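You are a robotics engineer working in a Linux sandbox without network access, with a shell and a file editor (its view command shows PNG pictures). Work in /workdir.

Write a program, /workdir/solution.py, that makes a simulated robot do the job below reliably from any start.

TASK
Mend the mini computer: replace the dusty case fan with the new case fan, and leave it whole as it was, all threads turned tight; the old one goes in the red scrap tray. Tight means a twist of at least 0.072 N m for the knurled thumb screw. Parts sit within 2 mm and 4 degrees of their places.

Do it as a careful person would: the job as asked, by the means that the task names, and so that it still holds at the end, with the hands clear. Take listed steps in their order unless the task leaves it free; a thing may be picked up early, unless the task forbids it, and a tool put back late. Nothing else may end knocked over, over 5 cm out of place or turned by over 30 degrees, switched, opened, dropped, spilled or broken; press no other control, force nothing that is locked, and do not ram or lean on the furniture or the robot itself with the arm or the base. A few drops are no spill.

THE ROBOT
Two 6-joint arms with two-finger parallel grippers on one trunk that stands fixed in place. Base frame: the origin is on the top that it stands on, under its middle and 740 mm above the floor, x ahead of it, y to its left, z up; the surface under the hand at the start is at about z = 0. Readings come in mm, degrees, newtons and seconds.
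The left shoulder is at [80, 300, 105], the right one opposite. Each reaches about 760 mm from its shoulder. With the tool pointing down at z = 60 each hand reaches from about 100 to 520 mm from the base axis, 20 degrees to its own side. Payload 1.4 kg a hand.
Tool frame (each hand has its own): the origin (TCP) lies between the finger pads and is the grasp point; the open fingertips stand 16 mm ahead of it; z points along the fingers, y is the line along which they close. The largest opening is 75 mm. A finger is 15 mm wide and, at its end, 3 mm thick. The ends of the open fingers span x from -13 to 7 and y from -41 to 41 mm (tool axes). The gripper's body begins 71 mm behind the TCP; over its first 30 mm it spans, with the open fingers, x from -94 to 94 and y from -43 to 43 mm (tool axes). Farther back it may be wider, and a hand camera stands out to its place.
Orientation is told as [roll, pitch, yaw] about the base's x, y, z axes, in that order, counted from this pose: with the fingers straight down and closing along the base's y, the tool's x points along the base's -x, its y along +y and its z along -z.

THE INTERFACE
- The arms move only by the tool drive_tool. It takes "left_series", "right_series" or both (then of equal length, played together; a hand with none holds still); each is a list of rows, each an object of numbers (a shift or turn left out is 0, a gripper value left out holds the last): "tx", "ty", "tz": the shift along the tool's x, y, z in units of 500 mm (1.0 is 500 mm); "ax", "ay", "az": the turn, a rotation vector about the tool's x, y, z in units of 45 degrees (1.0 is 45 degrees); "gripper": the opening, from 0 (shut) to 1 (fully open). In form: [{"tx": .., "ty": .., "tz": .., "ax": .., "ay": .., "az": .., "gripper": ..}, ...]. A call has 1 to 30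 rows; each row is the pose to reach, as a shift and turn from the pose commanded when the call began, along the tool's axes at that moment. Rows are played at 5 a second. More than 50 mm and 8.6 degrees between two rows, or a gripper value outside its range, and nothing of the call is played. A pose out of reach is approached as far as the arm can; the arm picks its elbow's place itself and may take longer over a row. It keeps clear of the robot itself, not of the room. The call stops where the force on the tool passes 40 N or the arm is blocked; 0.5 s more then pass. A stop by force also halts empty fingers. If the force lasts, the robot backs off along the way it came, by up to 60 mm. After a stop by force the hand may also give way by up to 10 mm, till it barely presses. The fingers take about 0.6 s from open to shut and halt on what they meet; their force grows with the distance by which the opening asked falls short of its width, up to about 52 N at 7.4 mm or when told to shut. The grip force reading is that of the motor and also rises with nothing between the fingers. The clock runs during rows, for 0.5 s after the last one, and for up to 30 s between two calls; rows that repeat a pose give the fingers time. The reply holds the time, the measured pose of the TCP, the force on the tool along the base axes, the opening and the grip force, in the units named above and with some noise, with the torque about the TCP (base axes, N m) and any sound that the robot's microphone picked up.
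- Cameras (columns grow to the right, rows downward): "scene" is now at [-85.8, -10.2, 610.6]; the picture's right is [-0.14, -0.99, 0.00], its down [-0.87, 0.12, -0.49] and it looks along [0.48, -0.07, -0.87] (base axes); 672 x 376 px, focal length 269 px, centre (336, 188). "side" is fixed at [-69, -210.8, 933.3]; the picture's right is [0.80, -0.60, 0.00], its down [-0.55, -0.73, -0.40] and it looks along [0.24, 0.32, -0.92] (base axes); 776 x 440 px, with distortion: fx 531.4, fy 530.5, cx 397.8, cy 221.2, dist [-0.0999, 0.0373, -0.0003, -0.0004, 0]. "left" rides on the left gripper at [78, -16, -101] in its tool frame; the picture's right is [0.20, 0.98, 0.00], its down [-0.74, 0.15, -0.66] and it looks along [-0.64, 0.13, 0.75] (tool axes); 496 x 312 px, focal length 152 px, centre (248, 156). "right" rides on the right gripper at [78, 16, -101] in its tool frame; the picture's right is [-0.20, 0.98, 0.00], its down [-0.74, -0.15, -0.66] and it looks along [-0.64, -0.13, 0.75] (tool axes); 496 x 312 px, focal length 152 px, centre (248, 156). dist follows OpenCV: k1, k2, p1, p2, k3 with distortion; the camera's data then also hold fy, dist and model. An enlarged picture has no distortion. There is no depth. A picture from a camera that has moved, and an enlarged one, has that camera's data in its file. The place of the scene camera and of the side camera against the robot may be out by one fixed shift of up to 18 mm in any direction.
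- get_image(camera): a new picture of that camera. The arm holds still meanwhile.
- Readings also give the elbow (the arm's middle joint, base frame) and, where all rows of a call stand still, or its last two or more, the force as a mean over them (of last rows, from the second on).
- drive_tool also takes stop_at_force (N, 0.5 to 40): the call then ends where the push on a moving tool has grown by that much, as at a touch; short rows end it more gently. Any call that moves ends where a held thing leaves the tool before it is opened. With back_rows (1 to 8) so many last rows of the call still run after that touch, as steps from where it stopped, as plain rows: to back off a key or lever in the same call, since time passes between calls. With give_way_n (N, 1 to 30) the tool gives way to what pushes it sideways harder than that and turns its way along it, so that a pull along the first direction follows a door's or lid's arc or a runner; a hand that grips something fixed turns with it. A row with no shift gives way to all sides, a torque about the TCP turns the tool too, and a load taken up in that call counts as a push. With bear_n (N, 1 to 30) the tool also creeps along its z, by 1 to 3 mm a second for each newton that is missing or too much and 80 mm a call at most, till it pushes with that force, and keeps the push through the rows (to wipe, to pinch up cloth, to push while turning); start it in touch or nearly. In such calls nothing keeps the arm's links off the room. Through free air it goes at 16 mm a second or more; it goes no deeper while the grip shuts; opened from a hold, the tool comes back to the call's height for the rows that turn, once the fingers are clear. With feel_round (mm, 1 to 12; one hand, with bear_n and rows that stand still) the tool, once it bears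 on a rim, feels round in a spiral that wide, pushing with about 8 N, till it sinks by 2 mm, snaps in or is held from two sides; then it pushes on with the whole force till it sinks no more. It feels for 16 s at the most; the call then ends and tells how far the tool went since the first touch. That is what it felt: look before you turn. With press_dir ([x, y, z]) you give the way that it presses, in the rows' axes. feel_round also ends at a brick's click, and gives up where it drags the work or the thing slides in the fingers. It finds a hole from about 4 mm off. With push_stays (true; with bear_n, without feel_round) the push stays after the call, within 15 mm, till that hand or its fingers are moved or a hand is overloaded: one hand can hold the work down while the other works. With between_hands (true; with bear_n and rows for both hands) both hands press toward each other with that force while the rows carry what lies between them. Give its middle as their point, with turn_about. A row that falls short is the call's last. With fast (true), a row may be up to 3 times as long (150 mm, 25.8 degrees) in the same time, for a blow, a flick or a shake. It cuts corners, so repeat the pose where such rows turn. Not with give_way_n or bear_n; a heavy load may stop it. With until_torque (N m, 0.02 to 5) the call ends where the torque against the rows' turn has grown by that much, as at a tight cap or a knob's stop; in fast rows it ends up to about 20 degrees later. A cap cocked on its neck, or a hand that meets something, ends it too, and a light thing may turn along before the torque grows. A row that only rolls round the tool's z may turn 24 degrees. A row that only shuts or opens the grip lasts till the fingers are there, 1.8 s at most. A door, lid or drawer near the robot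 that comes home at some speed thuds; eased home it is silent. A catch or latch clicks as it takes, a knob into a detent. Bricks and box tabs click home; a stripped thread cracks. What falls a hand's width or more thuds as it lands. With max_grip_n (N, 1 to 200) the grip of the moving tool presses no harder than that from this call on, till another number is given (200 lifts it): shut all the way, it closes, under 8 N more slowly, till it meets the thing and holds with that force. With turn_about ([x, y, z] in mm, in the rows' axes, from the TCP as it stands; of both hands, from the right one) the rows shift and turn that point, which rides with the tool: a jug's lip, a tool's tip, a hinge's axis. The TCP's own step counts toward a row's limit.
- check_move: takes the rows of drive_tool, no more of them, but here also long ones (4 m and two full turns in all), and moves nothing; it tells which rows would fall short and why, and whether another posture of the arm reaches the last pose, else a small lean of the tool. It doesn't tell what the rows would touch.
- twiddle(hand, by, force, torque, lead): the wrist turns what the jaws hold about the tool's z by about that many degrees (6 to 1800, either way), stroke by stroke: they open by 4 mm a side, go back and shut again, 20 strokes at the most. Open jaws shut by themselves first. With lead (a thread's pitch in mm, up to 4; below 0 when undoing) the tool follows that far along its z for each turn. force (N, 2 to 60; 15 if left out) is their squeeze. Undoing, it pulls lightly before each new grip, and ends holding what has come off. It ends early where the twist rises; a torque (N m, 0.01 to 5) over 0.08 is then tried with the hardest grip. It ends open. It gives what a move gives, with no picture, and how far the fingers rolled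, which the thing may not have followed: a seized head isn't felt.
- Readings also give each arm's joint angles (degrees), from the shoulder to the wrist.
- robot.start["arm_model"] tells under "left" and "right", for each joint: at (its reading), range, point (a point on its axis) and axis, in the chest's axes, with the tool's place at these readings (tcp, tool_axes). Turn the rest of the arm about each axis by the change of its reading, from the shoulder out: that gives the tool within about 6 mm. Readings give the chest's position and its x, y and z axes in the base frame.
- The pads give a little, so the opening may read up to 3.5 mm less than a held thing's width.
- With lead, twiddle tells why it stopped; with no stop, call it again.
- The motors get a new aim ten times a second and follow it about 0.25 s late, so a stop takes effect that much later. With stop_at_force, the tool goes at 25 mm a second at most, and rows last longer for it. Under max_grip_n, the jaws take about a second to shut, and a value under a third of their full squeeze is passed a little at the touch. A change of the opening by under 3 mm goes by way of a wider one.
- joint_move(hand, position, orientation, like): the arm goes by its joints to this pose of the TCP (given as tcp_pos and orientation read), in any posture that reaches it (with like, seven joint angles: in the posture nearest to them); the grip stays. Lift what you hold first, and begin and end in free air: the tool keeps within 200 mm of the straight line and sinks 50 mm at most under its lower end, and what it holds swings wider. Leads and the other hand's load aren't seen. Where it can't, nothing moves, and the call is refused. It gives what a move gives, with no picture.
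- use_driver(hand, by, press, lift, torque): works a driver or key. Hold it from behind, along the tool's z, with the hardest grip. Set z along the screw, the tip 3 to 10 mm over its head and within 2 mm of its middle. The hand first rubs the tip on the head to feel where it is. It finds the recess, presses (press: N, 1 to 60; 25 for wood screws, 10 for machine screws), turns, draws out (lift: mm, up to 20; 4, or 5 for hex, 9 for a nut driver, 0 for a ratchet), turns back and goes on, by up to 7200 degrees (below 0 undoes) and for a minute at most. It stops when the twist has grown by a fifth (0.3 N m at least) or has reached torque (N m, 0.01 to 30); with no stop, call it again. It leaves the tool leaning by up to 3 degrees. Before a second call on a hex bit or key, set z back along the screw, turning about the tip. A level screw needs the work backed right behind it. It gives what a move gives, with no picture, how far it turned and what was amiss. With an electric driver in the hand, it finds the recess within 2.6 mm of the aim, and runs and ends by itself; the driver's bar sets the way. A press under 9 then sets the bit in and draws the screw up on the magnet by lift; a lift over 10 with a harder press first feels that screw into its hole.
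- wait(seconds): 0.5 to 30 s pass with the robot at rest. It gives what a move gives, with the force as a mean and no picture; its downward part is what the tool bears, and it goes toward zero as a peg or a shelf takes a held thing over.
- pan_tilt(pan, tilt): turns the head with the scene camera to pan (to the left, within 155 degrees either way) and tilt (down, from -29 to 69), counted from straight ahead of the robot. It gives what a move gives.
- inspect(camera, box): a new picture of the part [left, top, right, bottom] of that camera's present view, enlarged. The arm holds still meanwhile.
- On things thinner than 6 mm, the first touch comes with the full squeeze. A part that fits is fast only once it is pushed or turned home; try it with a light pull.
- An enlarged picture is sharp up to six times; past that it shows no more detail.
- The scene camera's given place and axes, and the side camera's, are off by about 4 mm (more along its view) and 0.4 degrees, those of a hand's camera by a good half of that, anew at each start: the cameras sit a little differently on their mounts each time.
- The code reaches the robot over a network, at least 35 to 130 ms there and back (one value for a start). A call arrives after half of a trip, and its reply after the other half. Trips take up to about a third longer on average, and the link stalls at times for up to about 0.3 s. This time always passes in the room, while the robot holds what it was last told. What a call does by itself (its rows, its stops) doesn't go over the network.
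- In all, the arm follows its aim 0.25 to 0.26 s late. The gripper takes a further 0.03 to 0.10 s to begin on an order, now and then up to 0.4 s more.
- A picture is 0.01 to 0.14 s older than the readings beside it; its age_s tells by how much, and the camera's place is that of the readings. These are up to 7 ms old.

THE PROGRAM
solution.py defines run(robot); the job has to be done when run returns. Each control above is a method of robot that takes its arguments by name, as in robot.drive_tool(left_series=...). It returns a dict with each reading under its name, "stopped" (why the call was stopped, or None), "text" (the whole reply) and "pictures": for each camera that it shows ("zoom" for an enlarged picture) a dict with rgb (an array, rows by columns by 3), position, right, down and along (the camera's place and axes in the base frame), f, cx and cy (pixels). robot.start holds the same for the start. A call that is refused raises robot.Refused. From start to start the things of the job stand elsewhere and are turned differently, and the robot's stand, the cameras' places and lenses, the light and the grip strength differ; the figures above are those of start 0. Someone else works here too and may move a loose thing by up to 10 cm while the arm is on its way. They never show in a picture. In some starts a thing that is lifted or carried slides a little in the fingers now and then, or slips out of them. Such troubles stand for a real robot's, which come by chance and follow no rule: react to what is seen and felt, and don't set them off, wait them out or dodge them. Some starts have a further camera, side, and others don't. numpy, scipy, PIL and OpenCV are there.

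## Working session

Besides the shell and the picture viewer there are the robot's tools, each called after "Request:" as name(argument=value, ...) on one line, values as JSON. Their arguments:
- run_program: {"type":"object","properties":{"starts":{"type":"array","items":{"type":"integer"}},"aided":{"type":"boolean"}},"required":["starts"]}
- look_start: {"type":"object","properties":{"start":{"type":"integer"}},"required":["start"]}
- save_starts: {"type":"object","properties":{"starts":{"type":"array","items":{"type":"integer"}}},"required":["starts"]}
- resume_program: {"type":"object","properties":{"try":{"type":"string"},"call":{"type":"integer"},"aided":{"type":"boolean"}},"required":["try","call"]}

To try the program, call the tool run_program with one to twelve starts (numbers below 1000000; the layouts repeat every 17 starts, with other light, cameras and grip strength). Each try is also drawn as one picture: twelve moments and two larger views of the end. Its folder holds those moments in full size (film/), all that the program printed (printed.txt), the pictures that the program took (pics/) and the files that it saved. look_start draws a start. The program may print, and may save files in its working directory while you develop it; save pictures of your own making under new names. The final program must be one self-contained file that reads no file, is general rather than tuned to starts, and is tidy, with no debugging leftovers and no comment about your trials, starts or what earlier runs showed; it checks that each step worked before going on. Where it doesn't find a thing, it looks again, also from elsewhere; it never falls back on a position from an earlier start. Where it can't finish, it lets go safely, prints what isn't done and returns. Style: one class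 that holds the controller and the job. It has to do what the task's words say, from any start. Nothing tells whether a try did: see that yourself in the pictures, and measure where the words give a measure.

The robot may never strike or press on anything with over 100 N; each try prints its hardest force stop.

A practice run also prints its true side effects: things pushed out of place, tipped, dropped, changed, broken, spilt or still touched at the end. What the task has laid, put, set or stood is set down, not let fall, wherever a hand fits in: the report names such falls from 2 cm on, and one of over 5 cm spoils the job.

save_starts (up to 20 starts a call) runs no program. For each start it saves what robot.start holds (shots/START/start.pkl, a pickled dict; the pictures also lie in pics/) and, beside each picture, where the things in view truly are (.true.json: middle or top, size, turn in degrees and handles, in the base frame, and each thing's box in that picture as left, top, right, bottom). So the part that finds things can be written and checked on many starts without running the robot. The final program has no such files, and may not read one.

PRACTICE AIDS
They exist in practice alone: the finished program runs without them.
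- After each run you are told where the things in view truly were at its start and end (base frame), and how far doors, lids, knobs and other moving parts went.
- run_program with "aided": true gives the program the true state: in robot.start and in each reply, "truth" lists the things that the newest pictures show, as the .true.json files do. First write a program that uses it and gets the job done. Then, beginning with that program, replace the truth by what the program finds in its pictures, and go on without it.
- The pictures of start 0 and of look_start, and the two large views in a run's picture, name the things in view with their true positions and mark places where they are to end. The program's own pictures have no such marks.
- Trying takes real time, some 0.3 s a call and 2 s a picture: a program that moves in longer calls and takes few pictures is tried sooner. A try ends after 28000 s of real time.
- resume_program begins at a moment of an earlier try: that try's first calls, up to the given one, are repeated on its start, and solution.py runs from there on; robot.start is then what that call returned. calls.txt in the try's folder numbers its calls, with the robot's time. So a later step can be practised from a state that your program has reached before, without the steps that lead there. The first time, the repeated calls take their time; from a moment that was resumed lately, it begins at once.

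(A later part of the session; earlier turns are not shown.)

Request:
run_program(starts=[17,18,19,20,22,23,24,25,26,27,28,33], aided=true)

```text
start 17: the program ran to its end; ended at 1349 s after 777 calls; force stops 0; side effects: none; picture: runs/032_start17/film.png
truly, at the start (base frame, mm): new case fan middle [181.0, 214.0, 5.0], turned 88.0 degrees; mini computer lid middle [265.0, 30.0, 63.0], turned -90.0 degrees; knurled thumb screw middle [206.0, -29.0, 63.0], turned -90.0 degrees; scrap top [240.0, -170.0, 4.0], turned -90.0 degrees; green cross screwdriver middle [381.0, 385.0, 70.0], turned -90.0 degrees; netbook blower middle [288.0, 380.0, 4.0], turned -90.0 degrees; silver cross screw middle [200.0, 351.0, 18.0], turned -90.0 degrees; screwdriver foot middle [380.0, 385.0, 20.0], turned -90.0 degrees; silver cross screw middle [200.0, 379.0, 18.0], turned -90.0 degrees; screw rail middle [200.0, 365.0, 9.0], turned -90.0 degrees; silver cross screw middle [200.0, 407.0, 18.0], turned -90.0 degrees; flat netbook battery middle [290.0, 492.0, 17.0], turned 0.0 degrees; battery rest middle [290.0, 485.0, 6.0], turned 0.0 degrees; red scrap tray middle [240.0, -170.0, 15.0], turned -90.0 degrees; leaflet middle [476.0, 68.0, 133.0], turned -91.0 degrees; mini computer middle [265.0, 30.0, 29.0], turned -90.0 degrees
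truly, at the end (base frame, mm): new case fan middle [247.0, 37.0, 25.0], turned 94.0 degrees; mini computer lid middle [269.0, 27.0, 63.0], turned -86.0 degrees; knurled thumb screw middle [214.0, -36.0, 63.0], turned 58.0 degrees; dusty case fan middle [239.0, -169.0, 9.0], turned -90.0 degrees; scrap top [240.0, -170.0, 4.0], turned -90.0 degrees; nickel contact plate middle [167.0, -630.0, 15.0], turned -90.0 degrees; nickel contact plate middle [167.0, -670.0, 15.0], turned -90.0 degrees; nickel contact plate middle [167.0, -590.0, 15.0], turned -90.0 degrees; slotted parts block middle [182.0, -650.0, 7.0], turned -90.0 degrees; green guard board middle [222.0, -650.0, 15.0], turned -90.0 degrees; blue netbook middle [285.0, 700.0, 13.0], turned -90.0 degrees; silver cross screw middle [200.0, 407.0, 18.0], turned -90.0 degrees; black pack lid middle [345.0, -660.0, 14.0], turned -90.0 degrees; flat netbook battery middle [290.0, 492.0, 17.0], turned 0.0 degrees; silver cross screw middle [200.0, 379.0, 18.0], turned -90.0 degrees; battery rest middle [290.0, 485.0, 6.0], turned 0.0 degrees
The thumb screw bears 0.14 N m.
Done.

start 18: the program ran to its end; ended at 1346 s after 740 calls; force stops 0; side effects: none; picture: runs/032_start18/film.png
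truly, at the start (base frame, mm): new case fan middle [159.0, 159.0, 5.0], turned -38.0 degrees; mini computer lid middle [265.0, 30.0, 63.0], turned -90.0 degrees; knurled thumb screw middle [206.0, -29.0, 63.0], turned -90.0 degrees; scrap top [240.0, -170.0, 4.0], turned -90.0 degrees; green cross screwdriver middle [381.0, 385.0, 70.0], turned -90.0 degrees; screwdriver foot middle [380.0, 385.0, 20.0], turned -90.0 degrees; netbook blower middle [288.0, 380.0, 4.0], turned -90.0 degrees; leaflet middle [480.0, 88.0, 133.0], turned -95.0 degrees; red scrap tray middle [240.0, -170.0, 15.0], turned -90.0 degrees; screw rail middle [200.0, 365.0, 9.0], turned -90.0 degrees; flat netbook battery middle [290.0, 492.0, 17.0], turned 0.0 degrees; battery rest middle [290.0, 485.0, 6.0], turned 0.0 degrees; mini computer middle [265.0, 30.0, 29.0], turned -90.0 degrees; black pack lid middle [345.0, -660.0, 14.0], turned -90.0 degrees; nickel contact plate middle [167.0, -590.0, 15.0], turned -90.0 degrees; green guard board middle [222.0, -650.0, 15.0], turned -90.0 degrees
truly, at the end (base frame, mm): new case fan middle [242.0, 42.0, 25.0], turned 0.0 degrees; mini computer lid middle [264.0, 30.0, 63.0], turned -90.0 degrees; knurled thumb screw middle [206.0, -29.0, 63.0], turned 47.0 degrees; dusty case fan middle [239.0, -170.0, 9.0], turned -90.0 degrees; scrap top [240.0, -170.0, 4.0], turned -90.0 degrees; nickel contact plate middle [167.0, -630.0, 15.0], turned -90.0 degrees; nickel contact plate middle [167.0, -590.0, 15.0], turned -90.0 degrees; nickel contact plate middle [167.0, -670.0, 15.0], turned -90.0 degrees; slotted parts block middle [182.0, -650.0, 7.0], turned -90.0 degrees; green guard board middle [222.0, -650.0, 15.0], turned -90.0 degrees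; blue netbook middle [285.0, 700.0, 13.0], turned -90.0 degrees; black pack lid middle [345.0, -660.0, 14.0], turned -90.0 degrees; flat netbook battery middle [290.0, 492.0, 17.0], turned 0.0 degrees; battery rest middle [290.0, 485.0, 6.0], turned 0.0 degrees; screw rail middle [200.0, 365.0, 9.0], turned -90.0 degrees; netbook blower middle [288.0, 380.0, 4.0], turned -90.0 degrees
The thumb screw bears 0.26 N m.
Done.

start 19: the program ran to its end; ended at 1521 s after 836 calls; force stops 1, the hardest at 40 N; side effects: none; picture: runs/032_start19/film.png
truly, at the start (base frame, mm): new case fan middle [231.0, 199.0, 5.0], turned -116.0 degrees; mini computer lid middle [265.0, 30.0, 63.0], turned -90.0 degrees; knurled thumb screw middle [206.0, -29.0, 63.0], turned -90.0 degrees; scrap top [238.0, -120.0, 4.0], turned -1.0 degrees; green cross screwdriver middle [381.0, 385.0, 70.0], turned -90.0 degrees; screwdriver foot middle [380.0, 385.0, 20.0], turned -90.0 degrees; netbook blower middle [288.0, 380.0, 4.0], turned -90.0 degrees; screw rail middle [200.0, 365.0, 9.0], turned -90.0 degrees; leaflet middle [477.0, 61.0, 133.0], turned -93.0 degrees; flat netbook battery middle [290.0, 492.0, 17.0], turned 0.0 degrees; battery rest middle [290.0, 485.0, 6.0], turned 0.0 degrees; red scrap tray middle [238.0, -120.0, 15.0], turned -1.0 degrees; mini computer middle [265.0, 30.0, 29.0], turned -90.0 degrees; black pack lid middle [345.0, -660.0, 14.0], turned -90.0 degrees; nickel contact plate middle [167.0, -590.0, 15.0], turned -90.0 degrees; green guard board middle [222.0, -650.0, 15.0], turned -90.0 degrees
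truly, at the end (base frame, mm): new case fan middle [244.0, 41.0, 25.0], turned 91.0 degrees; mini computer lid middle [267.0, 29.0, 63.0], turned -89.0 degrees; knurled thumb screw middle [209.0, -31.0, 63.0], turned 48.0 degrees; dusty case fan middle [236.0, -119.0, 9.0], turned -90.0 degrees; scrap top [238.0, -120.0, 4.0], turned -1.0 degrees; nickel contact plate middle [167.0, -630.0, 15.0], turned -90.0 degrees; nickel contact plate middle [167.0, -590.0, 15.0], turned -90.0 degrees; nickel contact plate middle [167.0, -670.0, 15.0], turned -90.0 degrees; slotted parts block middle [182.0, -650.0, 7.0], turned -90.0 degrees; green guard board middle [222.0, -650.0, 15.0], turned -90.0 degrees; blue netbook middle [285.0, 700.0, 13.0], turned -90.0 degrees; flat netbook battery middle [290.0, 492.0, 17.0], turned 0.0 degrees; battery rest middle [290.0, 485.0, 6.0], turned 0.0 degrees; black pack lid middle [345.0, -660.0, 14.0], turned -90.0 degrees; screw rail middle [200.0, 365.0, 9.0], turned -90.0 degrees; netbook blower middle [288.0, 380.0, 4.0], turned -90.0 degrees
Trouble: the left arm did not arrive: stopped in row 3 (left hand): the force on the tool passed its limit at 40 N (the readings are from after the stop); the commanded pose is now the measured one.
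The thumb screw bears 0.20 N m.
Done.

start 20: the program ran to its end; ended at 1415 s after 758 calls; force stops 0; side effects: none; picture: runs/032_start20/film.png
truly, at the start (base frame, mm): new case fan middle [208.0, 189.0, 5.0], turned 86.0 degrees; mini computer lid middle [265.0, 30.0, 63.0], turned -90.0 degrees; knurled thumb screw middle [206.0, -29.0, 63.0], turned -90.0 degrees; scrap top [240.0, -170.0, 4.0], turned -90.0 degrees; green cross screwdriver middle [381.0, 385.0, 70.0], turned -90.0 degrees; screwdriver foot middle [380.0, 385.0, 20.0], turned -90.0 degrees; netbook blower middle [288.0, 380.0, 4.0], turned -90.0 degrees; red scrap tray middle [240.0, -170.0, 15.0], turned -90.0 degrees; screw rail middle [200.0, 365.0, 9.0], turned -90.0 degrees; flat netbook battery middle [290.0, 492.0, 17.0], turned 0.0 degrees; battery rest middle [290.0, 485.0, 6.0], turned 0.0 degrees; leaflet middle [485.0, 26.0, 133.0], turned -94.0 degrees; mini computer middle [265.0, 30.0, 29.0], turned -90.0 degrees; black pack lid middle [345.0, -660.0, 14.0], turned -90.0 degrees; nickel contact plate middle [167.0, -590.0, 15.0], turned -90.0 degrees; green guard board middle [222.0, -650.0, 15.0], turned -90.0 degrees
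truly, at the end (base frame, mm): new case fan middle [244.0, 42.0, 25.0], turned 90.0 degrees; mini computer lid middle [266.0, 30.0, 63.0], turned -90.0 degrees; knurled thumb screw middle [207.0, -30.0, 63.0], turned 53.0 degrees; dusty case fan middle [239.0, -170.0, 9.0], turned -90.0 degrees; scrap top [240.0, -170.0, 4.0], turned -90.0 degrees; nickel contact plate middle [167.0, -630.0, 15.0], turned -90.0 degrees; nickel contact plate middle [167.0, -670.0, 15.0], turned -90.0 degrees; nickel contact plate middle [167.0, -590.0, 15.0], turned -90.0 degrees; slotted parts block middle [182.0, -650.0, 7.0], turned -90.0 degrees; green guard board middle [222.0, -650.0, 15.0], turned -90.0 degrees; blue netbook middle [285.0, 700.0, 13.0], turned -90.0 degrees; flat netbook battery middle [290.0, 492.0, 17.0], turned 0.0 degrees; battery rest middle [290.0, 485.0, 6.0], turned 0.0 degrees; screw rail middle [200.0, 365.0, 9.0], turned -90.0 degrees; black pack lid middle [345.0, -660.0, 14.0], turned -90.0 degrees; netbook blower middle [288.0, 380.0, 4.0], turned -90.0 degrees
The thumb screw bears 0.23 N m.
Done.

start 22: the program ran to its end; ended at 1361 s after 805 calls; force stops 0; side effects: none; picture: runs/032_start22/film.png
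truly, at the start (base frame, mm): new case fan middle [129.0, 14.0, 5.0], turned 44.0 degrees; mini computer lid middle [265.0, -70.0, 63.0], turned -90.0 degrees; knurled thumb screw middle [206.0, -129.0, 63.0], turned -90.0 degrees; scrap top [240.0, -270.0, 4.0], turned -90.0 degrees; green cross screwdriver middle [381.0, 285.0, 70.0], turned -90.0 degrees; screwdriver foot middle [380.0, 285.0, 20.0], turned -90.0 degrees; red scrap tray middle [240.0, -270.0, 15.0], turned -90.0 degrees; netbook blower middle [288.0, 280.0, 4.0], turned -90.0 degrees; flat netbook battery middle [290.0, 392.0, 17.0], turned 0.0 degrees; screw rail middle [200.0, 265.0, 9.0], turned -90.0 degrees; leaflet middle [469.0, -98.0, 133.0], turned -88.0 degrees; mini computer middle [265.0, -70.0, 29.0], turned -90.0 degrees; leaflet middle [539.0, 600.0, 133.0], turned -90.0 degrees; blue netbook middle [285.0, 600.0, 13.0], turned -90.0 degrees; nickel contact plate middle [167.0, -690.0, 15.0], turned -90.0 degrees
truly, at the end (base frame, mm): new case fan middle [246.0, -63.0, 25.0], turned 3.0 degrees; mini computer lid middle [268.0, -74.0, 63.0], turned -87.0 degrees; knurled thumb screw middle [213.0, -136.0, 63.0], turned -152.0 degrees; dusty case fan middle [237.0, -269.0, 9.0], turned -90.0 degrees; scrap top [240.0, -270.0, 4.0], turned -90.0 degrees; nickel contact plate middle [167.0, -690.0, 15.0], turned -90.0 degrees; nickel contact plate middle [167.0, -730.0, 15.0], turned -90.0 degrees; nickel contact plate middle [167.0, -770.0, 15.0], turned -90.0 degrees; slotted parts block middle [182.0, -750.0, 7.0], turned -90.0 degrees; green guard board middle [222.0, -750.0, 15.0], turned -90.0 degrees; blue netbook middle [285.0, 600.0, 13.0], turned -90.0 degrees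; black pack lid middle [345.0, -760.0, 14.0], turned -90.0 degrees; flat netbook battery middle [290.0, 392.0, 17.0], turned 0.0 degrees; screw rail middle [200.0, 265.0, 9.0], turned -90.0 degrees
Trouble: the fingers did not get the new fan.
The thumb screw bears 0.18 N m.
Done.

start 23: the program ran to its end; ended at 1359 s after 780 calls; force stops 0; side effects: none; picture: runs/032_start23/film.png
truly, at the start (base frame, mm): new case fan middle [233.0, 140.0, 5.0], turned -137.0 degrees; mini computer lid middle [265.0, -20.0, 63.0], turned -90.0 degrees; knurled thumb screw middle [206.0, -79.0, 63.0], turned -90.0 degrees; scrap top [240.0, -220.0, 4.0], turned -90.0 degrees; green cross screwdriver middle [381.0, 335.0, 70.0], turned -90.0 degrees; netbook blower middle [288.0, 330.0, 4.0], turned -90.0 degrees; screwdriver foot middle [380.0, 335.0, 20.0], turned -90.0 degrees; silver cross screw middle [200.0, 329.0, 18.0], turned -90.0 degrees; red scrap tray middle [240.0, -220.0, 15.0], turned -90.0 degrees; screw rail middle [200.0, 315.0, 9.0], turned -90.0 degrees; silver cross screw middle [200.0, 357.0, 18.0], turned -90.0 degrees; flat netbook battery middle [290.0, 442.0, 17.0], turned 0.0 degrees; leaflet middle [464.0, -39.0, 133.0], turned -89.0 degrees; mini computer middle [265.0, -20.0, 29.0], turned -90.0 degrees; blue netbook middle [285.0, 650.0, 13.0], turned -90.0 degrees; nickel contact plate middle [167.0, -640.0, 15.0], turned -90.0 degrees
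truly, at the end (base frame, mm): new case fan middle [255.0, -24.0, 25.0], turned 12.0 degrees; mini computer lid middle [279.0, -32.0, 63.0], turned -78.0 degrees; knurled thumb screw middle [233.0, -101.0, 63.0], turned 41.0 degrees; dusty case fan middle [239.0, -219.0, 9.0], turned -90.0 degrees; scrap top [240.0, -220.0, 4.0], turned -90.0 degrees; nickel contact plate middle [167.0, -640.0, 15.0], turned -90.0 degrees; nickel contact plate middle [167.0, -680.0, 15.0], turned -90.0 degrees; nickel contact plate middle [167.0, -720.0, 15.0], turned -90.0 degrees; slotted parts block middle [182.0, -700.0, 7.0], turned -90.0 degrees; green guard board middle [222.0, -700.0, 15.0], turned -90.0 degrees; blue netbook middle [285.0, 650.0, 13.0], turned -90.0 degrees; flat netbook battery middle [290.0, 442.0, 17.0], turned 0.0 degrees; silver cross screw middle [200.0, 357.0, 18.0], turned -90.0 degrees; black pack lid middle [345.0, -710.0, 14.0], turned -90.0 degrees; silver cross screw middle [200.0, 329.0, 18.0], turned -90.0 degrees; screw rail middle [200.0, 315.0, 9.0], turned -90.0 degrees
Trouble: the drive bridge is not where it was.
The thumb screw bears 0.20 N m.
Done.

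start 24: the program ran to its end; ended at 788 s after 548 calls; force stops 0; side effects: none; picture: runs/032_start24/film.png
truly, at the start (base frame, mm): new case fan middle [24.0, 137.0, 5.0], turned 52.0 degrees; mini computer lid middle [265.0, 130.0, 63.0], turned -90.0 degrees; knurled thumb screw middle [206.0, 71.0, 63.0], turned -90.0 degrees; scrap top [240.0, -70.0, 4.0], turned -90.0 degrees; green cross screwdriver middle [381.0, 485.0, 70.0], turned -90.0 degrees; leaflet middle [471.0, -30.0, 133.0], turned -85.0 degrees; screwdriver foot middle [380.0, 485.0, 20.0], turned -90.0 degrees; mini computer middle [265.0, 130.0, 29.0], turned -90.0 degrees; netbook blower middle [288.0, 480.0, 4.0], turned -90.0 degrees; red scrap tray middle [240.0, -70.0, 15.0], turned -90.0 degrees; screw rail middle [200.0, 465.0, 9.0], turned -90.0 degrees; flat netbook battery middle [290.0, 592.0, 17.0], turned 0.0 degrees; battery rest middle [290.0, 585.0, 6.0], turned 0.0 degrees; black pack lid middle [345.0, -560.0, 14.0], turned -90.0 degrees; nickel contact plate middle [167.0, -490.0, 15.0], turned -90.0 degrees; green guard board middle [222.0, -550.0, 15.0], turned -90.0 degrees
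truly, at the end (base frame, mm): new case fan middle [55.0, 205.0, 5.0], turned 57.0 degrees; orange air duct middle [469.0, 391.0, 5.0], turned -2.0 degrees; blue drive bridge middle [134.0, 102.0, 7.0], turned -92.0 degrees; mini computer lid middle [323.0, 334.0, 11.0], turned -92.0 degrees; knurled thumb screw middle [262.0, 277.0, 13.0], turned 81.0 degrees; dusty case fan middle [241.0, -70.0, 9.0], turned -90.0 degrees; scrap top [240.0, -70.0, 4.0], turned -90.0 degrees; nickel contact plate middle [167.0, -570.0, 15.0], turned -90.0 degrees; nickel contact plate middle [167.0, -530.0, 15.0], turned -90.0 degrees; slotted parts block middle [182.0, -550.0, 7.0], turned -90.0 degrees; nickel contact plate middle [167.0, -490.0, 15.0], turned -90.0 degrees; screw rail middle [200.0, 465.0, 9.0], turned -90.0 degrees; flat netbook battery middle [290.0, 592.0, 17.0], turned 0.0 degrees; green guard board middle [222.0, -550.0, 15.0], turned -90.0 degrees; battery rest middle [290.0, 585.0, 6.0], turned 0.0 degrees; netbook blower middle [288.0, 480.0, 4.0], turned -90.0 degrees
Trouble: the new fan is not where it was.
Trouble: no hand can take the new fan to its place.
Trouble: no hand can take the new fan to its place.
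Trouble: no hand can take the new fan to its place.
Trouble: no hand can take the new fan to its place.
Trouble: no hand can take the new fan to its place.
Trouble: no hand can take the new fan to its place.
Trouble: no hand can take the new fan to its place.
Not done: fit the new fan; fit the air duct; fit the drive bridge; fit the lid; tighten the thumb screw; look the work over.

start 25: the program ran to its end; ended at 1454 s after 862 calls; force stops 0; side effects: none; picture: runs/032_start25/film.png
truly, at the start (base frame, mm): new case fan middle [111.0, 14.0, 5.0], turned 134.0 degrees; mini computer lid middle [265.0, 80.0, 63.0], turned -90.0 degrees; knurled thumb screw middle [206.0, 21.0, 63.0], turned -90.0 degrees; scrap top [240.0, -120.0, 4.0], turned -90.0 degrees; green cross screwdriver middle [381.0, 435.0, 70.0], turned -90.0 degrees; silver cross screw middle [200.0, 373.0, 18.0], turned -90.0 degrees; netbook blower middle [288.0, 430.0, 4.0], turned -90.0 degrees; silver cross screw middle [200.0, 401.0, 18.0], turned -90.0 degrees; screwdriver foot middle [380.0, 435.0, 20.0], turned -90.0 degrees; screw rail middle [200.0, 415.0, 9.0], turned -90.0 degrees; silver cross screw middle [200.0, 429.0, 18.0], turned -90.0 degrees; silver cross screw middle [200.0, 457.0, 18.0], turned -90.0 degrees; mini computer middle [265.0, 80.0, 29.0], turned -90.0 degrees; flat netbook battery middle [290.0, 542.0, 17.0], turned 0.0 degrees; red scrap tray middle [240.0, -120.0, 15.0], turned -90.0 degrees; battery rest middle [290.0, 535.0, 6.0], turned 0.0 degrees
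truly, at the end (base frame, mm): new case fan middle [242.0, 93.0, 25.0], turned 180.0 degrees; mini computer lid middle [265.0, 81.0, 63.0], turned -90.0 degrees; knurled thumb screw middle [205.0, 22.0, 63.0], turned 18.0 degrees; dusty case fan middle [239.0, -120.0, 9.0], turned -90.0 degrees; scrap top [240.0, -120.0, 4.0], turned -90.0 degrees; nickel contact plate middle [167.0, -620.0, 15.0], turned -90.0 degrees; nickel contact plate middle [167.0, -580.0, 15.0], turned -90.0 degrees; slotted parts block middle [182.0, -600.0, 7.0], turned -90.0 degrees; nickel contact plate middle [167.0, -540.0, 15.0], turned -90.0 degrees; green guard board middle [222.0, -600.0, 15.0], turned -90.0 degrees; silver cross screw middle [200.0, 457.0, 18.0], turned -90.0 degrees; silver cross screw middle [200.0, 429.0, 18.0], turned -90.0 degrees; flat netbook battery middle [290.0, 542.0, 17.0], turned 0.0 degrees; battery rest middle [290.0, 535.0, 6.0], turned 0.0 degrees; screw rail middle [200.0, 415.0, 9.0], turned -90.0 degrees; blue netbook middle [285.0, 750.0, 13.0], turned -90.0 degrees
Trouble: the lid does not come up.
Trouble: the lid does not come up.
The thumb screw bears 0.26 N m.
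Done.

start 26: the program ran to its end; ended at 1691 s after 1052 calls; force stops 0; side effects: none; picture: runs/032_start26/film.png
truly, at the start (base frame, mm): new case fan middle [204.0, 158.0, 5.0], turned -32.0 degrees; mini computer lid middle [265.0, 30.0, 63.0], turned -90.0 degrees; knurled thumb screw middle [206.0, -29.0, 63.0], turned -90.0 degrees; scrap top [240.0, -170.0, 4.0], turned -90.0 degrees; green cross screwdriver middle [381.0, 385.0, 70.0], turned -90.0 degrees; screwdriver foot middle [380.0, 385.0, 20.0], turned -90.0 degrees; netbook blower middle [288.0, 380.0, 4.0], turned -90.0 degrees; red scrap tray middle [240.0, -170.0, 15.0], turned -90.0 degrees; screw rail middle [200.0, 365.0, 9.0], turned -90.0 degrees; flat netbook battery middle [290.0, 492.0, 17.0], turned 0.0 degrees; battery rest middle [290.0, 485.0, 6.0], turned 0.0 degrees; leaflet middle [466.0, -4.0, 133.0], turned -86.0 degrees; mini computer middle [265.0, 30.0, 29.0], turned -90.0 degrees; black pack lid middle [345.0, -660.0, 14.0], turned -90.0 degrees; nickel contact plate middle [167.0, -590.0, 15.0], turned -90.0 degrees; green guard board middle [222.0, -650.0, 15.0], turned -90.0 degrees
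truly, at the end (base frame, mm): new case fan middle [242.0, 44.0, 25.0], turned 88.0 degrees; mini computer lid middle [264.0, 32.0, 63.0], turned -92.0 degrees; knurled thumb screw middle [203.0, -26.0, 63.0], turned 38.0 degrees; dusty case fan middle [239.0, -169.0, 9.0], turned -90.0 degrees; scrap top [240.0, -170.0, 4.0], turned -90.0 degrees; nickel contact plate middle [167.0, -630.0, 15.0], turned -90.0 degrees; nickel contact plate middle [167.0, -590.0, 15.0], turned -90.0 degrees; nickel contact plate middle [167.0, -670.0, 15.0], turned -90.0 degrees; slotted parts block middle [182.0, -650.0, 7.0], turned -90.0 degrees; green guard board middle [222.0, -650.0, 15.0], turned -90.0 degrees; blue netbook middle [285.0, 700.0, 13.0], turned -90.0 degrees; black pack lid middle [345.0, -660.0, 14.0], turned -90.0 degrees; flat netbook battery middle [290.0, 492.0, 17.0], turned 0.0 degrees; battery rest middle [290.0, 485.0, 6.0], turned 0.0 degrees; screw rail middle [200.0, 365.0, 9.0], turned -90.0 degrees; netbook blower middle [288.0, 380.0, 4.0], turned -90.0 degrees
Trouble: the lid does not come up.
Trouble: the lid does not come up.
Trouble: the new fan is not where it was.
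The thumb screw bears 0.07 N m.
Trouble: the thumb screw is not tight yet.
The thumb screw bears 0.09 N m.
Trouble: the thumb screw is not tight yet.
The thumb screw bears 0.13 N m.
Done.

start 27: the program ran to its end; ended at 1430 s after 834 calls; force stops 0; side effects: none; picture: runs/032_start27/film.png
truly, at the start (base frame, mm): new case fan middle [224.0, 220.0, 5.0], turned -164.0 degrees; mini computer lid middle [265.0, 30.0, 63.0], turned -90.0 degrees; knurled thumb screw middle [206.0, -29.0, 63.0], turned -90.0 degrees; scrap top [240.0, -170.0, 4.0], turned -90.0 degrees; green cross screwdriver middle [381.0, 385.0, 70.0], turned -90.0 degrees; screwdriver foot middle [380.0, 385.0, 20.0], turned -90.0 degrees; netbook blower middle [288.0, 380.0, 4.0], turned -90.0 degrees; red scrap tray middle [240.0, -170.0, 15.0], turned -90.0 degrees; screw rail middle [200.0, 365.0, 9.0], turned -90.0 degrees; flat netbook battery middle [290.0, 492.0, 17.0], turned 0.0 degrees; battery rest middle [290.0, 485.0, 6.0], turned 0.0 degrees; leaflet middle [476.0, 14.0, 133.0], turned -93.0 degrees; mini computer middle [265.0, 30.0, 29.0], turned -90.0 degrees; black pack lid middle [345.0, -660.0, 14.0], turned -90.0 degrees; nickel contact plate middle [167.0, -590.0, 15.0], turned -90.0 degrees; green guard board middle [222.0, -650.0, 15.0], turned -90.0 degrees
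truly, at the end (base frame, mm): new case fan middle [244.0, 42.0, 25.0], turned 180.0 degrees; mini computer lid middle [266.0, 30.0, 63.0], turned -90.0 degrees; knurled thumb screw middle [207.0, -29.0, 63.0], turned 46.0 degrees; dusty case fan middle [238.0, -170.0, 9.0], turned -90.0 degrees; scrap top [240.0, -170.0, 4.0], turned -90.0 degrees; nickel contact plate middle [167.0, -630.0, 15.0], turned -90.0 degrees; nickel contact plate middle [167.0, -590.0, 15.0], turned -90.0 degrees; nickel contact plate middle [167.0, -670.0, 15.0], turned -90.0 degrees; slotted parts block middle [182.0, -650.0, 7.0], turned -90.0 degrees; green guard board middle [222.0, -650.0, 15.0], turned -90.0 degrees; blue netbook middle [285.0, 700.0, 13.0], turned -90.0 degrees; flat netbook battery middle [290.0, 492.0, 17.0], turned 0.0 degrees; battery rest middle [290.0, 485.0, 6.0], turned 0.0 degrees; screw rail middle [200.0, 365.0, 9.0], turned -90.0 degrees; black pack lid middle [345.0, -660.0, 14.0], turned -90.0 degrees; netbook blower middle [288.0, 380.0, 4.0], turned -90.0 degrees
Trouble: the lid does not come up.
Trouble: the drive bridge is not where it was.
The thumb screw bears 0.30 N m.
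Done.

start 28: the program ran to its end; ended at 1230 s after 315 calls; force stops 3, the hardest at 60 N; side effects: pc scrap was pushed out of place; pc case was pushed out of place; picture: runs/032_start28/film.png
truly, at the start (base frame, mm): new case fan middle [137.0, 56.0, 5.0], turned 31.0 degrees; mini computer lid middle [265.0, 30.0, 63.0], turned -90.0 degrees; knurled thumb screw middle [206.0, -29.0, 63.0], turned -90.0 degrees; scrap top [240.0, -170.0, 4.0], turned -90.0 degrees; green cross screwdriver middle [381.0, 385.0, 70.0], turned -90.0 degrees; screwdriver foot middle [380.0, 385.0, 20.0], turned -90.0 degrees; netbook blower middle [288.0, 380.0, 4.0], turned -90.0 degrees; red scrap tray middle [240.0, -170.0, 15.0], turned -90.0 degrees; leaflet middle [487.0, 67.0, 133.0], turned -90.0 degrees; screw rail middle [200.0, 365.0, 9.0], turned -90.0 degrees; flat netbook battery middle [290.0, 492.0, 17.0], turned 0.0 degrees; battery rest middle [290.0, 485.0, 6.0], turned 0.0 degrees; mini computer middle [265.0, 30.0, 29.0], turned -90.0 degrees; black pack lid middle [345.0, -660.0, 14.0], turned -90.0 degrees; nickel contact plate middle [167.0, -590.0, 15.0], turned -90.0 degrees; green guard board middle [222.0, -650.0, 15.0], turned -90.0 degrees
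truly, at the end (base frame, mm): new case fan middle [137.0, 56.0, 5.0], turned 31.0 degrees; mini computer lid middle [296.0, -266.0, 63.0], turned -96.0 degrees; knurled thumb screw middle [231.0, -319.0, 66.0], turned 79.0 degrees; scrap top [235.0, -404.0, 4.0], turned -96.0 degrees; nickel contact plate middle [167.0, -630.0, 15.0], turned -90.0 degrees; nickel contact plate middle [167.0, -670.0, 15.0], turned -90.0 degrees; nickel contact plate middle [167.0, -590.0, 15.0], turned -90.0 degrees; slotted parts block middle [182.0, -650.0, 7.0], turned -90.0 degrees; green guard board middle [222.0, -650.0, 15.0], turned -90.0 degrees; blue netbook middle [285.0, 700.0, 13.0], turned -90.0 degrees; black pack lid middle [345.0, -660.0, 14.0], turned -90.0 degrees; red scrap tray middle [235.0, -404.0, 15.0], turned -96.0 degrees; flat netbook battery middle [290.0, 492.0, 17.0], turned 0.0 degrees; battery rest middle [290.0, 485.0, 6.0], turned 0.0 degrees; screw rail middle [200.0, 365.0, 9.0], turned -90.0 degrees; netbook blower middle [288.0, 380.0, 4.0], turned -90.0 degrees
Trouble: the right arm did not arrive: it fell short.
Trouble: the right arm did not arrive: stopped in row 2 (right hand): the force on the tool passed its limit at 60 N (the readings are from after the stop); the commanded pose is now the measured one.
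Trouble: the right arm did not arrive: stopped in row 3 (right hand): the force on the tool passed its limit at 47 N (the readings are from after the stop); the commanded pose is now the measured one.
Trouble: the right arm did not arrive: stopped in row 3 (right hand): the force on the tool passed its limit at 41 N (the readings are from after the stop); the commanded pose is now the measured one.
Trouble: the computer cannot be found.
Trouble: the computer cannot be found.
Trouble: the computer cannot be found.
Trouble: the computer cannot be found.
Not done: take off the lid; take off the drive bridge; take off the air duct; put the dusty fan in the scrap tray; fit the new fan; fit the air duct; fit the drive bridge; fit the lid; tighten the thumb screw; look the work over.

start 33: the program ran to its end; ended at 1404 s after 827 calls; force stops 0; side effects: none; picture: runs/032_start33/film.png
truly, at the start (base frame, mm): new case fan middle [271.0, 202.0, 5.0], turned -161.0 degrees; mini computer lid middle [265.0, 30.0, 63.0], turned -90.0 degrees; knurled thumb screw middle [206.0, -29.0, 63.0], turned -90.0 degrees; scrap top [240.0, -170.0, 4.0], turned -90.0 degrees; green cross screwdriver middle [381.0, 385.0, 70.0], turned -90.0 degrees; screwdriver foot middle [380.0, 385.0, 20.0], turned -90.0 degrees; netbook blower middle [288.0, 380.0, 4.0], turned -90.0 degrees; red scrap tray middle [240.0, -170.0, 15.0], turned -90.0 degrees; screw rail middle [200.0, 365.0, 9.0], turned -90.0 degrees; flat netbook battery middle [290.0, 492.0, 17.0], turned 0.0 degrees; battery rest middle [290.0, 485.0, 6.0], turned 0.0 degrees; leaflet middle [486.0, -15.0, 133.0], turned -93.0 degrees; mini computer middle [265.0, 30.0, 29.0], turned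 -90.0 degrees; black pack lid middle [345.0, -660.0, 14.0], turned -90.0 degrees; nickel contact plate middle [167.0, -590.0, 15.0], turned -90.0 degrees; green guard board middle [222.0, -650.0, 15.0], turned -90.0 degrees
truly, at the end (base frame, mm): new case fan middle [244.0, 41.0, 25.0], turned -179.0 degrees; mini computer lid middle [266.0, 29.0, 63.0], turned -89.0 degrees; knurled thumb screw middle [207.0, -31.0, 63.0], turned 30.0 degrees; dusty case fan middle [239.0, -170.0, 9.0], turned -90.0 degrees; scrap top [240.0, -170.0, 4.0], turned -90.0 degrees; nickel contact plate middle [167.0, -630.0, 15.0], turned -90.0 degrees; nickel contact plate middle [167.0, -670.0, 15.0], turned -90.0 degrees; nickel contact plate middle [167.0, -590.0, 15.0], turned -90.0 degrees; slotted parts block middle [182.0, -650.0, 7.0], turned -90.0 degrees; green guard board middle [222.0, -650.0, 15.0], turned -90.0 degrees; blue netbook middle [285.0, 700.0, 13.0], turned -90.0 degrees; flat netbook battery middle [290.0, 492.0, 17.0], turned 0.0 degrees; battery rest middle [290.0, 485.0, 6.0], turned 0.0 degrees; black pack lid middle [345.0, -660.0, 14.0], turned -90.0 degrees; screw rail middle [200.0, 365.0, 9.0], turned -90.0 degrees; netbook blower middle [288.0, 380.0, 4.0], turned -90.0 degrees
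The thumb screw bears 0.21 N m.
Done.
```

```bash
cd /workdir; grep -n "STEP\|RAISED\|screw_rise" runs/032_start28/log.txt | cut -c1-200; n=$(grep "STEP 2" runs/032_start28/log.txt | awk '{print $1}'); V=1 ./L 032_start28/ $((n-4)) $((n+45))
```

```text
1:   0      0  STEP 0 find the things
72:  47    158  STEP 1 undo the thumb screw
83:  53    158   screw_rise -> 2.24
174: 104    291   screw_rise -> 4.65
223: 133    364   screw_rise -> 5.89
225: 133    364  STEP 2 take off the lid
259: 169    405   RAISED set_aside RuntimeError('the right arm did not arrive: it fell short')
319: 213    650     RAISED search RuntimeError('the computer cannot be found')
365: 247    852     RAISED search RuntimeError('the computer cannot be found')
411: 281   1044     RAISED search RuntimeError('the computer cannot be found')
457: 315   1230     RAISED search RuntimeError('the computer cannot be found')
459: 315   1230  STEP 3 take off the drive bridge
 129 364 fit 129 scene lid r9 share 0.80 hits 360/648 (269.3,25.8,51.9 y-1.2 t0.6) d [-0. 0.3 -0.5 -0.1 -0.6 0.1] 0.4s
 130 364 fit 130 scene lid r24 share 0.84 hits 381/648 (269.3,25.8,51.9 y-1.2 t0.5) d [-0. 0.3 -0.4 -0.1 -0.4 0.1] 0.6s
 130 364 learn [27.76 -9.32 16.84 0.29 3.02 -1.43] [269.2 25.75 -1.19]
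 131 364 fit 131 scene scrap tray r9 share 0.99 hits 117/236 (232.0,-172.1,7.3 y-1.5 t3.9) d [-0.6 0. 0.1 0. 0.3 -0.1] 0.2s
 132 364 fit 132 scene lid r6 share 0.78 hits 353/648 (269.3,25.8,52.0 y-1.2 t0.6) d [0. 0. 0.1 0. -0.2 0.] 0.4s
 133 364 fit 133 scene lid r18 share 0.83 hits 374/648 (269.2,25.8,52.0 y-1.2 t0.4) d [-0.1 0. 0.1 0. -0.1 0.] 0.6s
 133 364 learn [28.48 -9.37 17.29 0.3 3.1 -1.43] [269.15 25.78 -1.19]
 133 364 screw_rise -> 5.89
 133 364 TRUTH new[137,56,5]y31; lid[265,30,63]y-90; screw[206,-29,66]y89
 133 364 STEP 2 take off the lid
 133 364 SET_ASIDE lid 
 133 364 SURVEY 
 134 364 fit 134 scene lid r9 share 0.80 hits 361/648 (269.2,25.8,52.0 y-1.2 t0.4) d [0. -0. -0.1 -0. -0.1 -0.] 0.4s
 135 364 fit 135 scene lid r24 share 0.85 hits 384/648 (269.3,25.8,51.7 y-1.2 t0.3) d [0.1 -0. -0.3 -0. 0. -0.] 0.8s
 135 364 learn [28.91 -9.46 17.6 0.31 3.15 -1.43] [269.15 25.79 -1.19]
 136 364 fit 136 scene scrap tray r9 share 0.99 hits 117/236 (231.9,-172.1,7.3 y-1.5 t4.0) d [-0.1 0. 0.1 -0. 0.1 -0.] 0.2s
 139 364 check left hand would fall short: row 6,7 (row 6: joint 6 at its end (1 is at the shoulder); short by 150.0 mm and 6.0 degrees; no clear posture reaches the last pose from her
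 141 364 check left hand would fall short: row 6,7 (row 6: joint 6 at its end (1 is at the shoulder); short by 151.0 mm and 20.0 degrees; no clear posture reaches the last pose from he
 143 364 check left hand would fall short: row 6,7 (row 6: joint 6 at its end (1 is at the shoulder); short by 139.0 mm and 15.0 degrees; no clear posture reaches the last pose from he
 153 364 plan -> [right,(0.0,0.0,28.0 y-0.0 t0.0),(296.0,-360.0,0.0 y-0.0 t0.0)]
 153 364 PICK right lid (0.0,0.0,28.0 y-0.0 t0.0) 
 154 372 . r 2 [54.4,-634.9,189.0] F [0.0,-1.0,0.1] Tz 0.0 o 59.5 
 155 379 . r 30 [295.2,-295.8,190.7] F [-0.2,-0.2,-3.4] Tz 0.03 o 59.5 
 156 385 . r 30 [263.1,34.8,111.8] F [1.3,1.6,2.1] Tz 0.01 o 59.5 
 157 386 . r 1 [263.1,34.8,111.8] F [0.9,2.1,1.7] Tz 0.0 o 59.5 
 158 386 fit 158 right lid r12 share 0.97 hits 408/648 (269.8,26.0,52.2 y-1.2 t0.3) d [0.5 0.2 0.4 0.2 0.6 -0.] 0.6s
 158 386 learn [-1.53 0.16 0.83 0.41 -0.46 0.71] [269.44 26.18 -1.2]
 159 388 . r 6 [266.1,34.2,96.6] F [0.0,0.2,2.4] Tz -0.06 o 59.5 
 159 388 glide miss [0.1 -0.1 -0.9 -0.1 -0. -0.]
 160 388 fit 160 right lid r6 share 0.97 hits 403/648 (269.5,26.2,51.8 y-1.2 t0.2) d [-0.2 -0.1 -0.2 -0.1 -0. 0.] 0.3s
 160 388 learn [-1.52 0.13 0.84 0.4 -0.45 0.72] [269.45 26.16 -1.2]
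 161 390 . r 4 {'stop_at_force': 22} [266.3,35.2,91.2] F [-0.8,0.0,1.7] Tz -0.05 o 59.5 
 162 392 . r 4 {'stop_at_force': 22} [265.4,34.5,85.3] F [3.2,4.1,3.1] Tz -0.07 o 59.5 
 163 393 . r 2 {'stop_at_force': 22} [264.1,35.3,82.6] F [5.4,6.5,0.7] Tz -0.05 o 59.5 
 163 393 feel miss [-0.2 -0. -1.4 -0.1 0.1 -0.]
 164 394 . r 2 {'max_grip_n': 25} [265.0,35.1,83.8] F [-5.4,-5.3,0.0] Tz -0.1 o 47.7 
 165 396 . r 4 {'stop_at_force': 22} [265.3,35.7,86.9] F [-2.3,-3.6,-7.5] Tz -0.08 o 47.7 
 166 397 . r 4 {'stop_at_force': 22} [263.4,36.1,93.8] F [-5.6,-8.1,-7.3] Tz -0.04 o 47.7 
 166 397 feel miss [-0.8 0.7 -0.8 0. -0. 0.3]
 167 397 fit 167 right lid r6 share 0.96 hits 393/648 (270.5,27.8,63.0 y-1.0 t6.4) d [1.8 0.9 0.9 0.7 -6.6 -0.1] 0.3s
 167 397 TRUTH new[137,56,5]y31; lid[265,31,73]y-90t7; screw[206,-29,66]y89; compu[265,30,29]y-90; tray[240,-170,15]y-90
 168 404 . r 30 [292.5,-297.2,86.5] F [3.2,19.5,29.2] Tz 0.13 o 48.1 
 169 405 . r 1 [292.5,-297.2,86.6] F [3.1,19.0,29.6] Tz 0.09 o 48.1 
 169 405 RAISED set_aside RuntimeError('the right arm did not arrive: it fell short')
 169 405 TRUTH new[137,56,5]y31; lid[293,-286,79]y-96t14; screw[229,-336,65]y79t15; compu[294,-276,45]y-96t15; tray[235,-404,15]y-96
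 170 406 . r 7 [294.3,-294.1,89.7] F [0.4,6.0,9.1] Tz 0.33 o 48.3 !! stops so far: 1,the hardest at 60 N stopped in row 2 (right hand): the force on the tool passed its limit at 60 N (the readings are from afte
 171 407 . r 7 [293.7,-288.3,91.3] F [-0.5,3.0,14.2] Tz 0.4 o 48.3 !! stops so far: 2,the hardest at 60 N stopped in row 3 (right hand): the force on the tool passed its limit at 47 N (the readings are from aft
 172 408 . r 7 [293.9,-282.8,85.4] F [2.0,-0.2,-3.1] Tz -0.03 o 33.1 !! stops so far: 3,the hardest at 60 N stopped in row 3 (right hand): the force on the tool passed its limit at 41 N (the readings are from a
 173 410 . r 2 [293.7,-283.3,86.0] F [-0.2,0.5,-1.4] Tz -0.07 o 39.1 !! stops so far: 3,the hardest at 60 N
 174 411 . r 6 [292.5,-283.0,111.5] F [-0.8,1.6,-0.5] Tz 0.0 o 39.1 !! stops so far: 3,the hardest at 60 N
 174 411 glide miss [-0.8 0.1 3.4 -0. -0.2 -0.]
 174 411 SET_ASIDE lid 
 174 411 SURVEY 
 175 418 . r 30 [75.0,-620.7,192.4] F [-0.2,6.0,-3.9] Tz -0.04 o 39.1 !! stops so far: 3,the hardest at 60 N
 176 420 . r 7 [51.7,-635.4,191.3] F [0.6,5.7,-3.9] Tz -0.05 o 39.1 !! stops so far: 3,the hardest at 60 N
 177 420 fit 177 scene lid r9 share 0.11 hits 50/648 (265.5,33.9,62.5 y-0.7 t6.3) d [-5. 6.1 -0.5 -0.1 0.1 0.3] 0.5s
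 178 420 fit 178 scene lid r24 share 0.11 hits 52/648 (261.7,28.8,66.7 y0.4 t7.6) d [-8.8 1. 3.7 1.4 -0.9 1.4] 0.6s
 178 420 SEARCH lid [52,0,26] 
```

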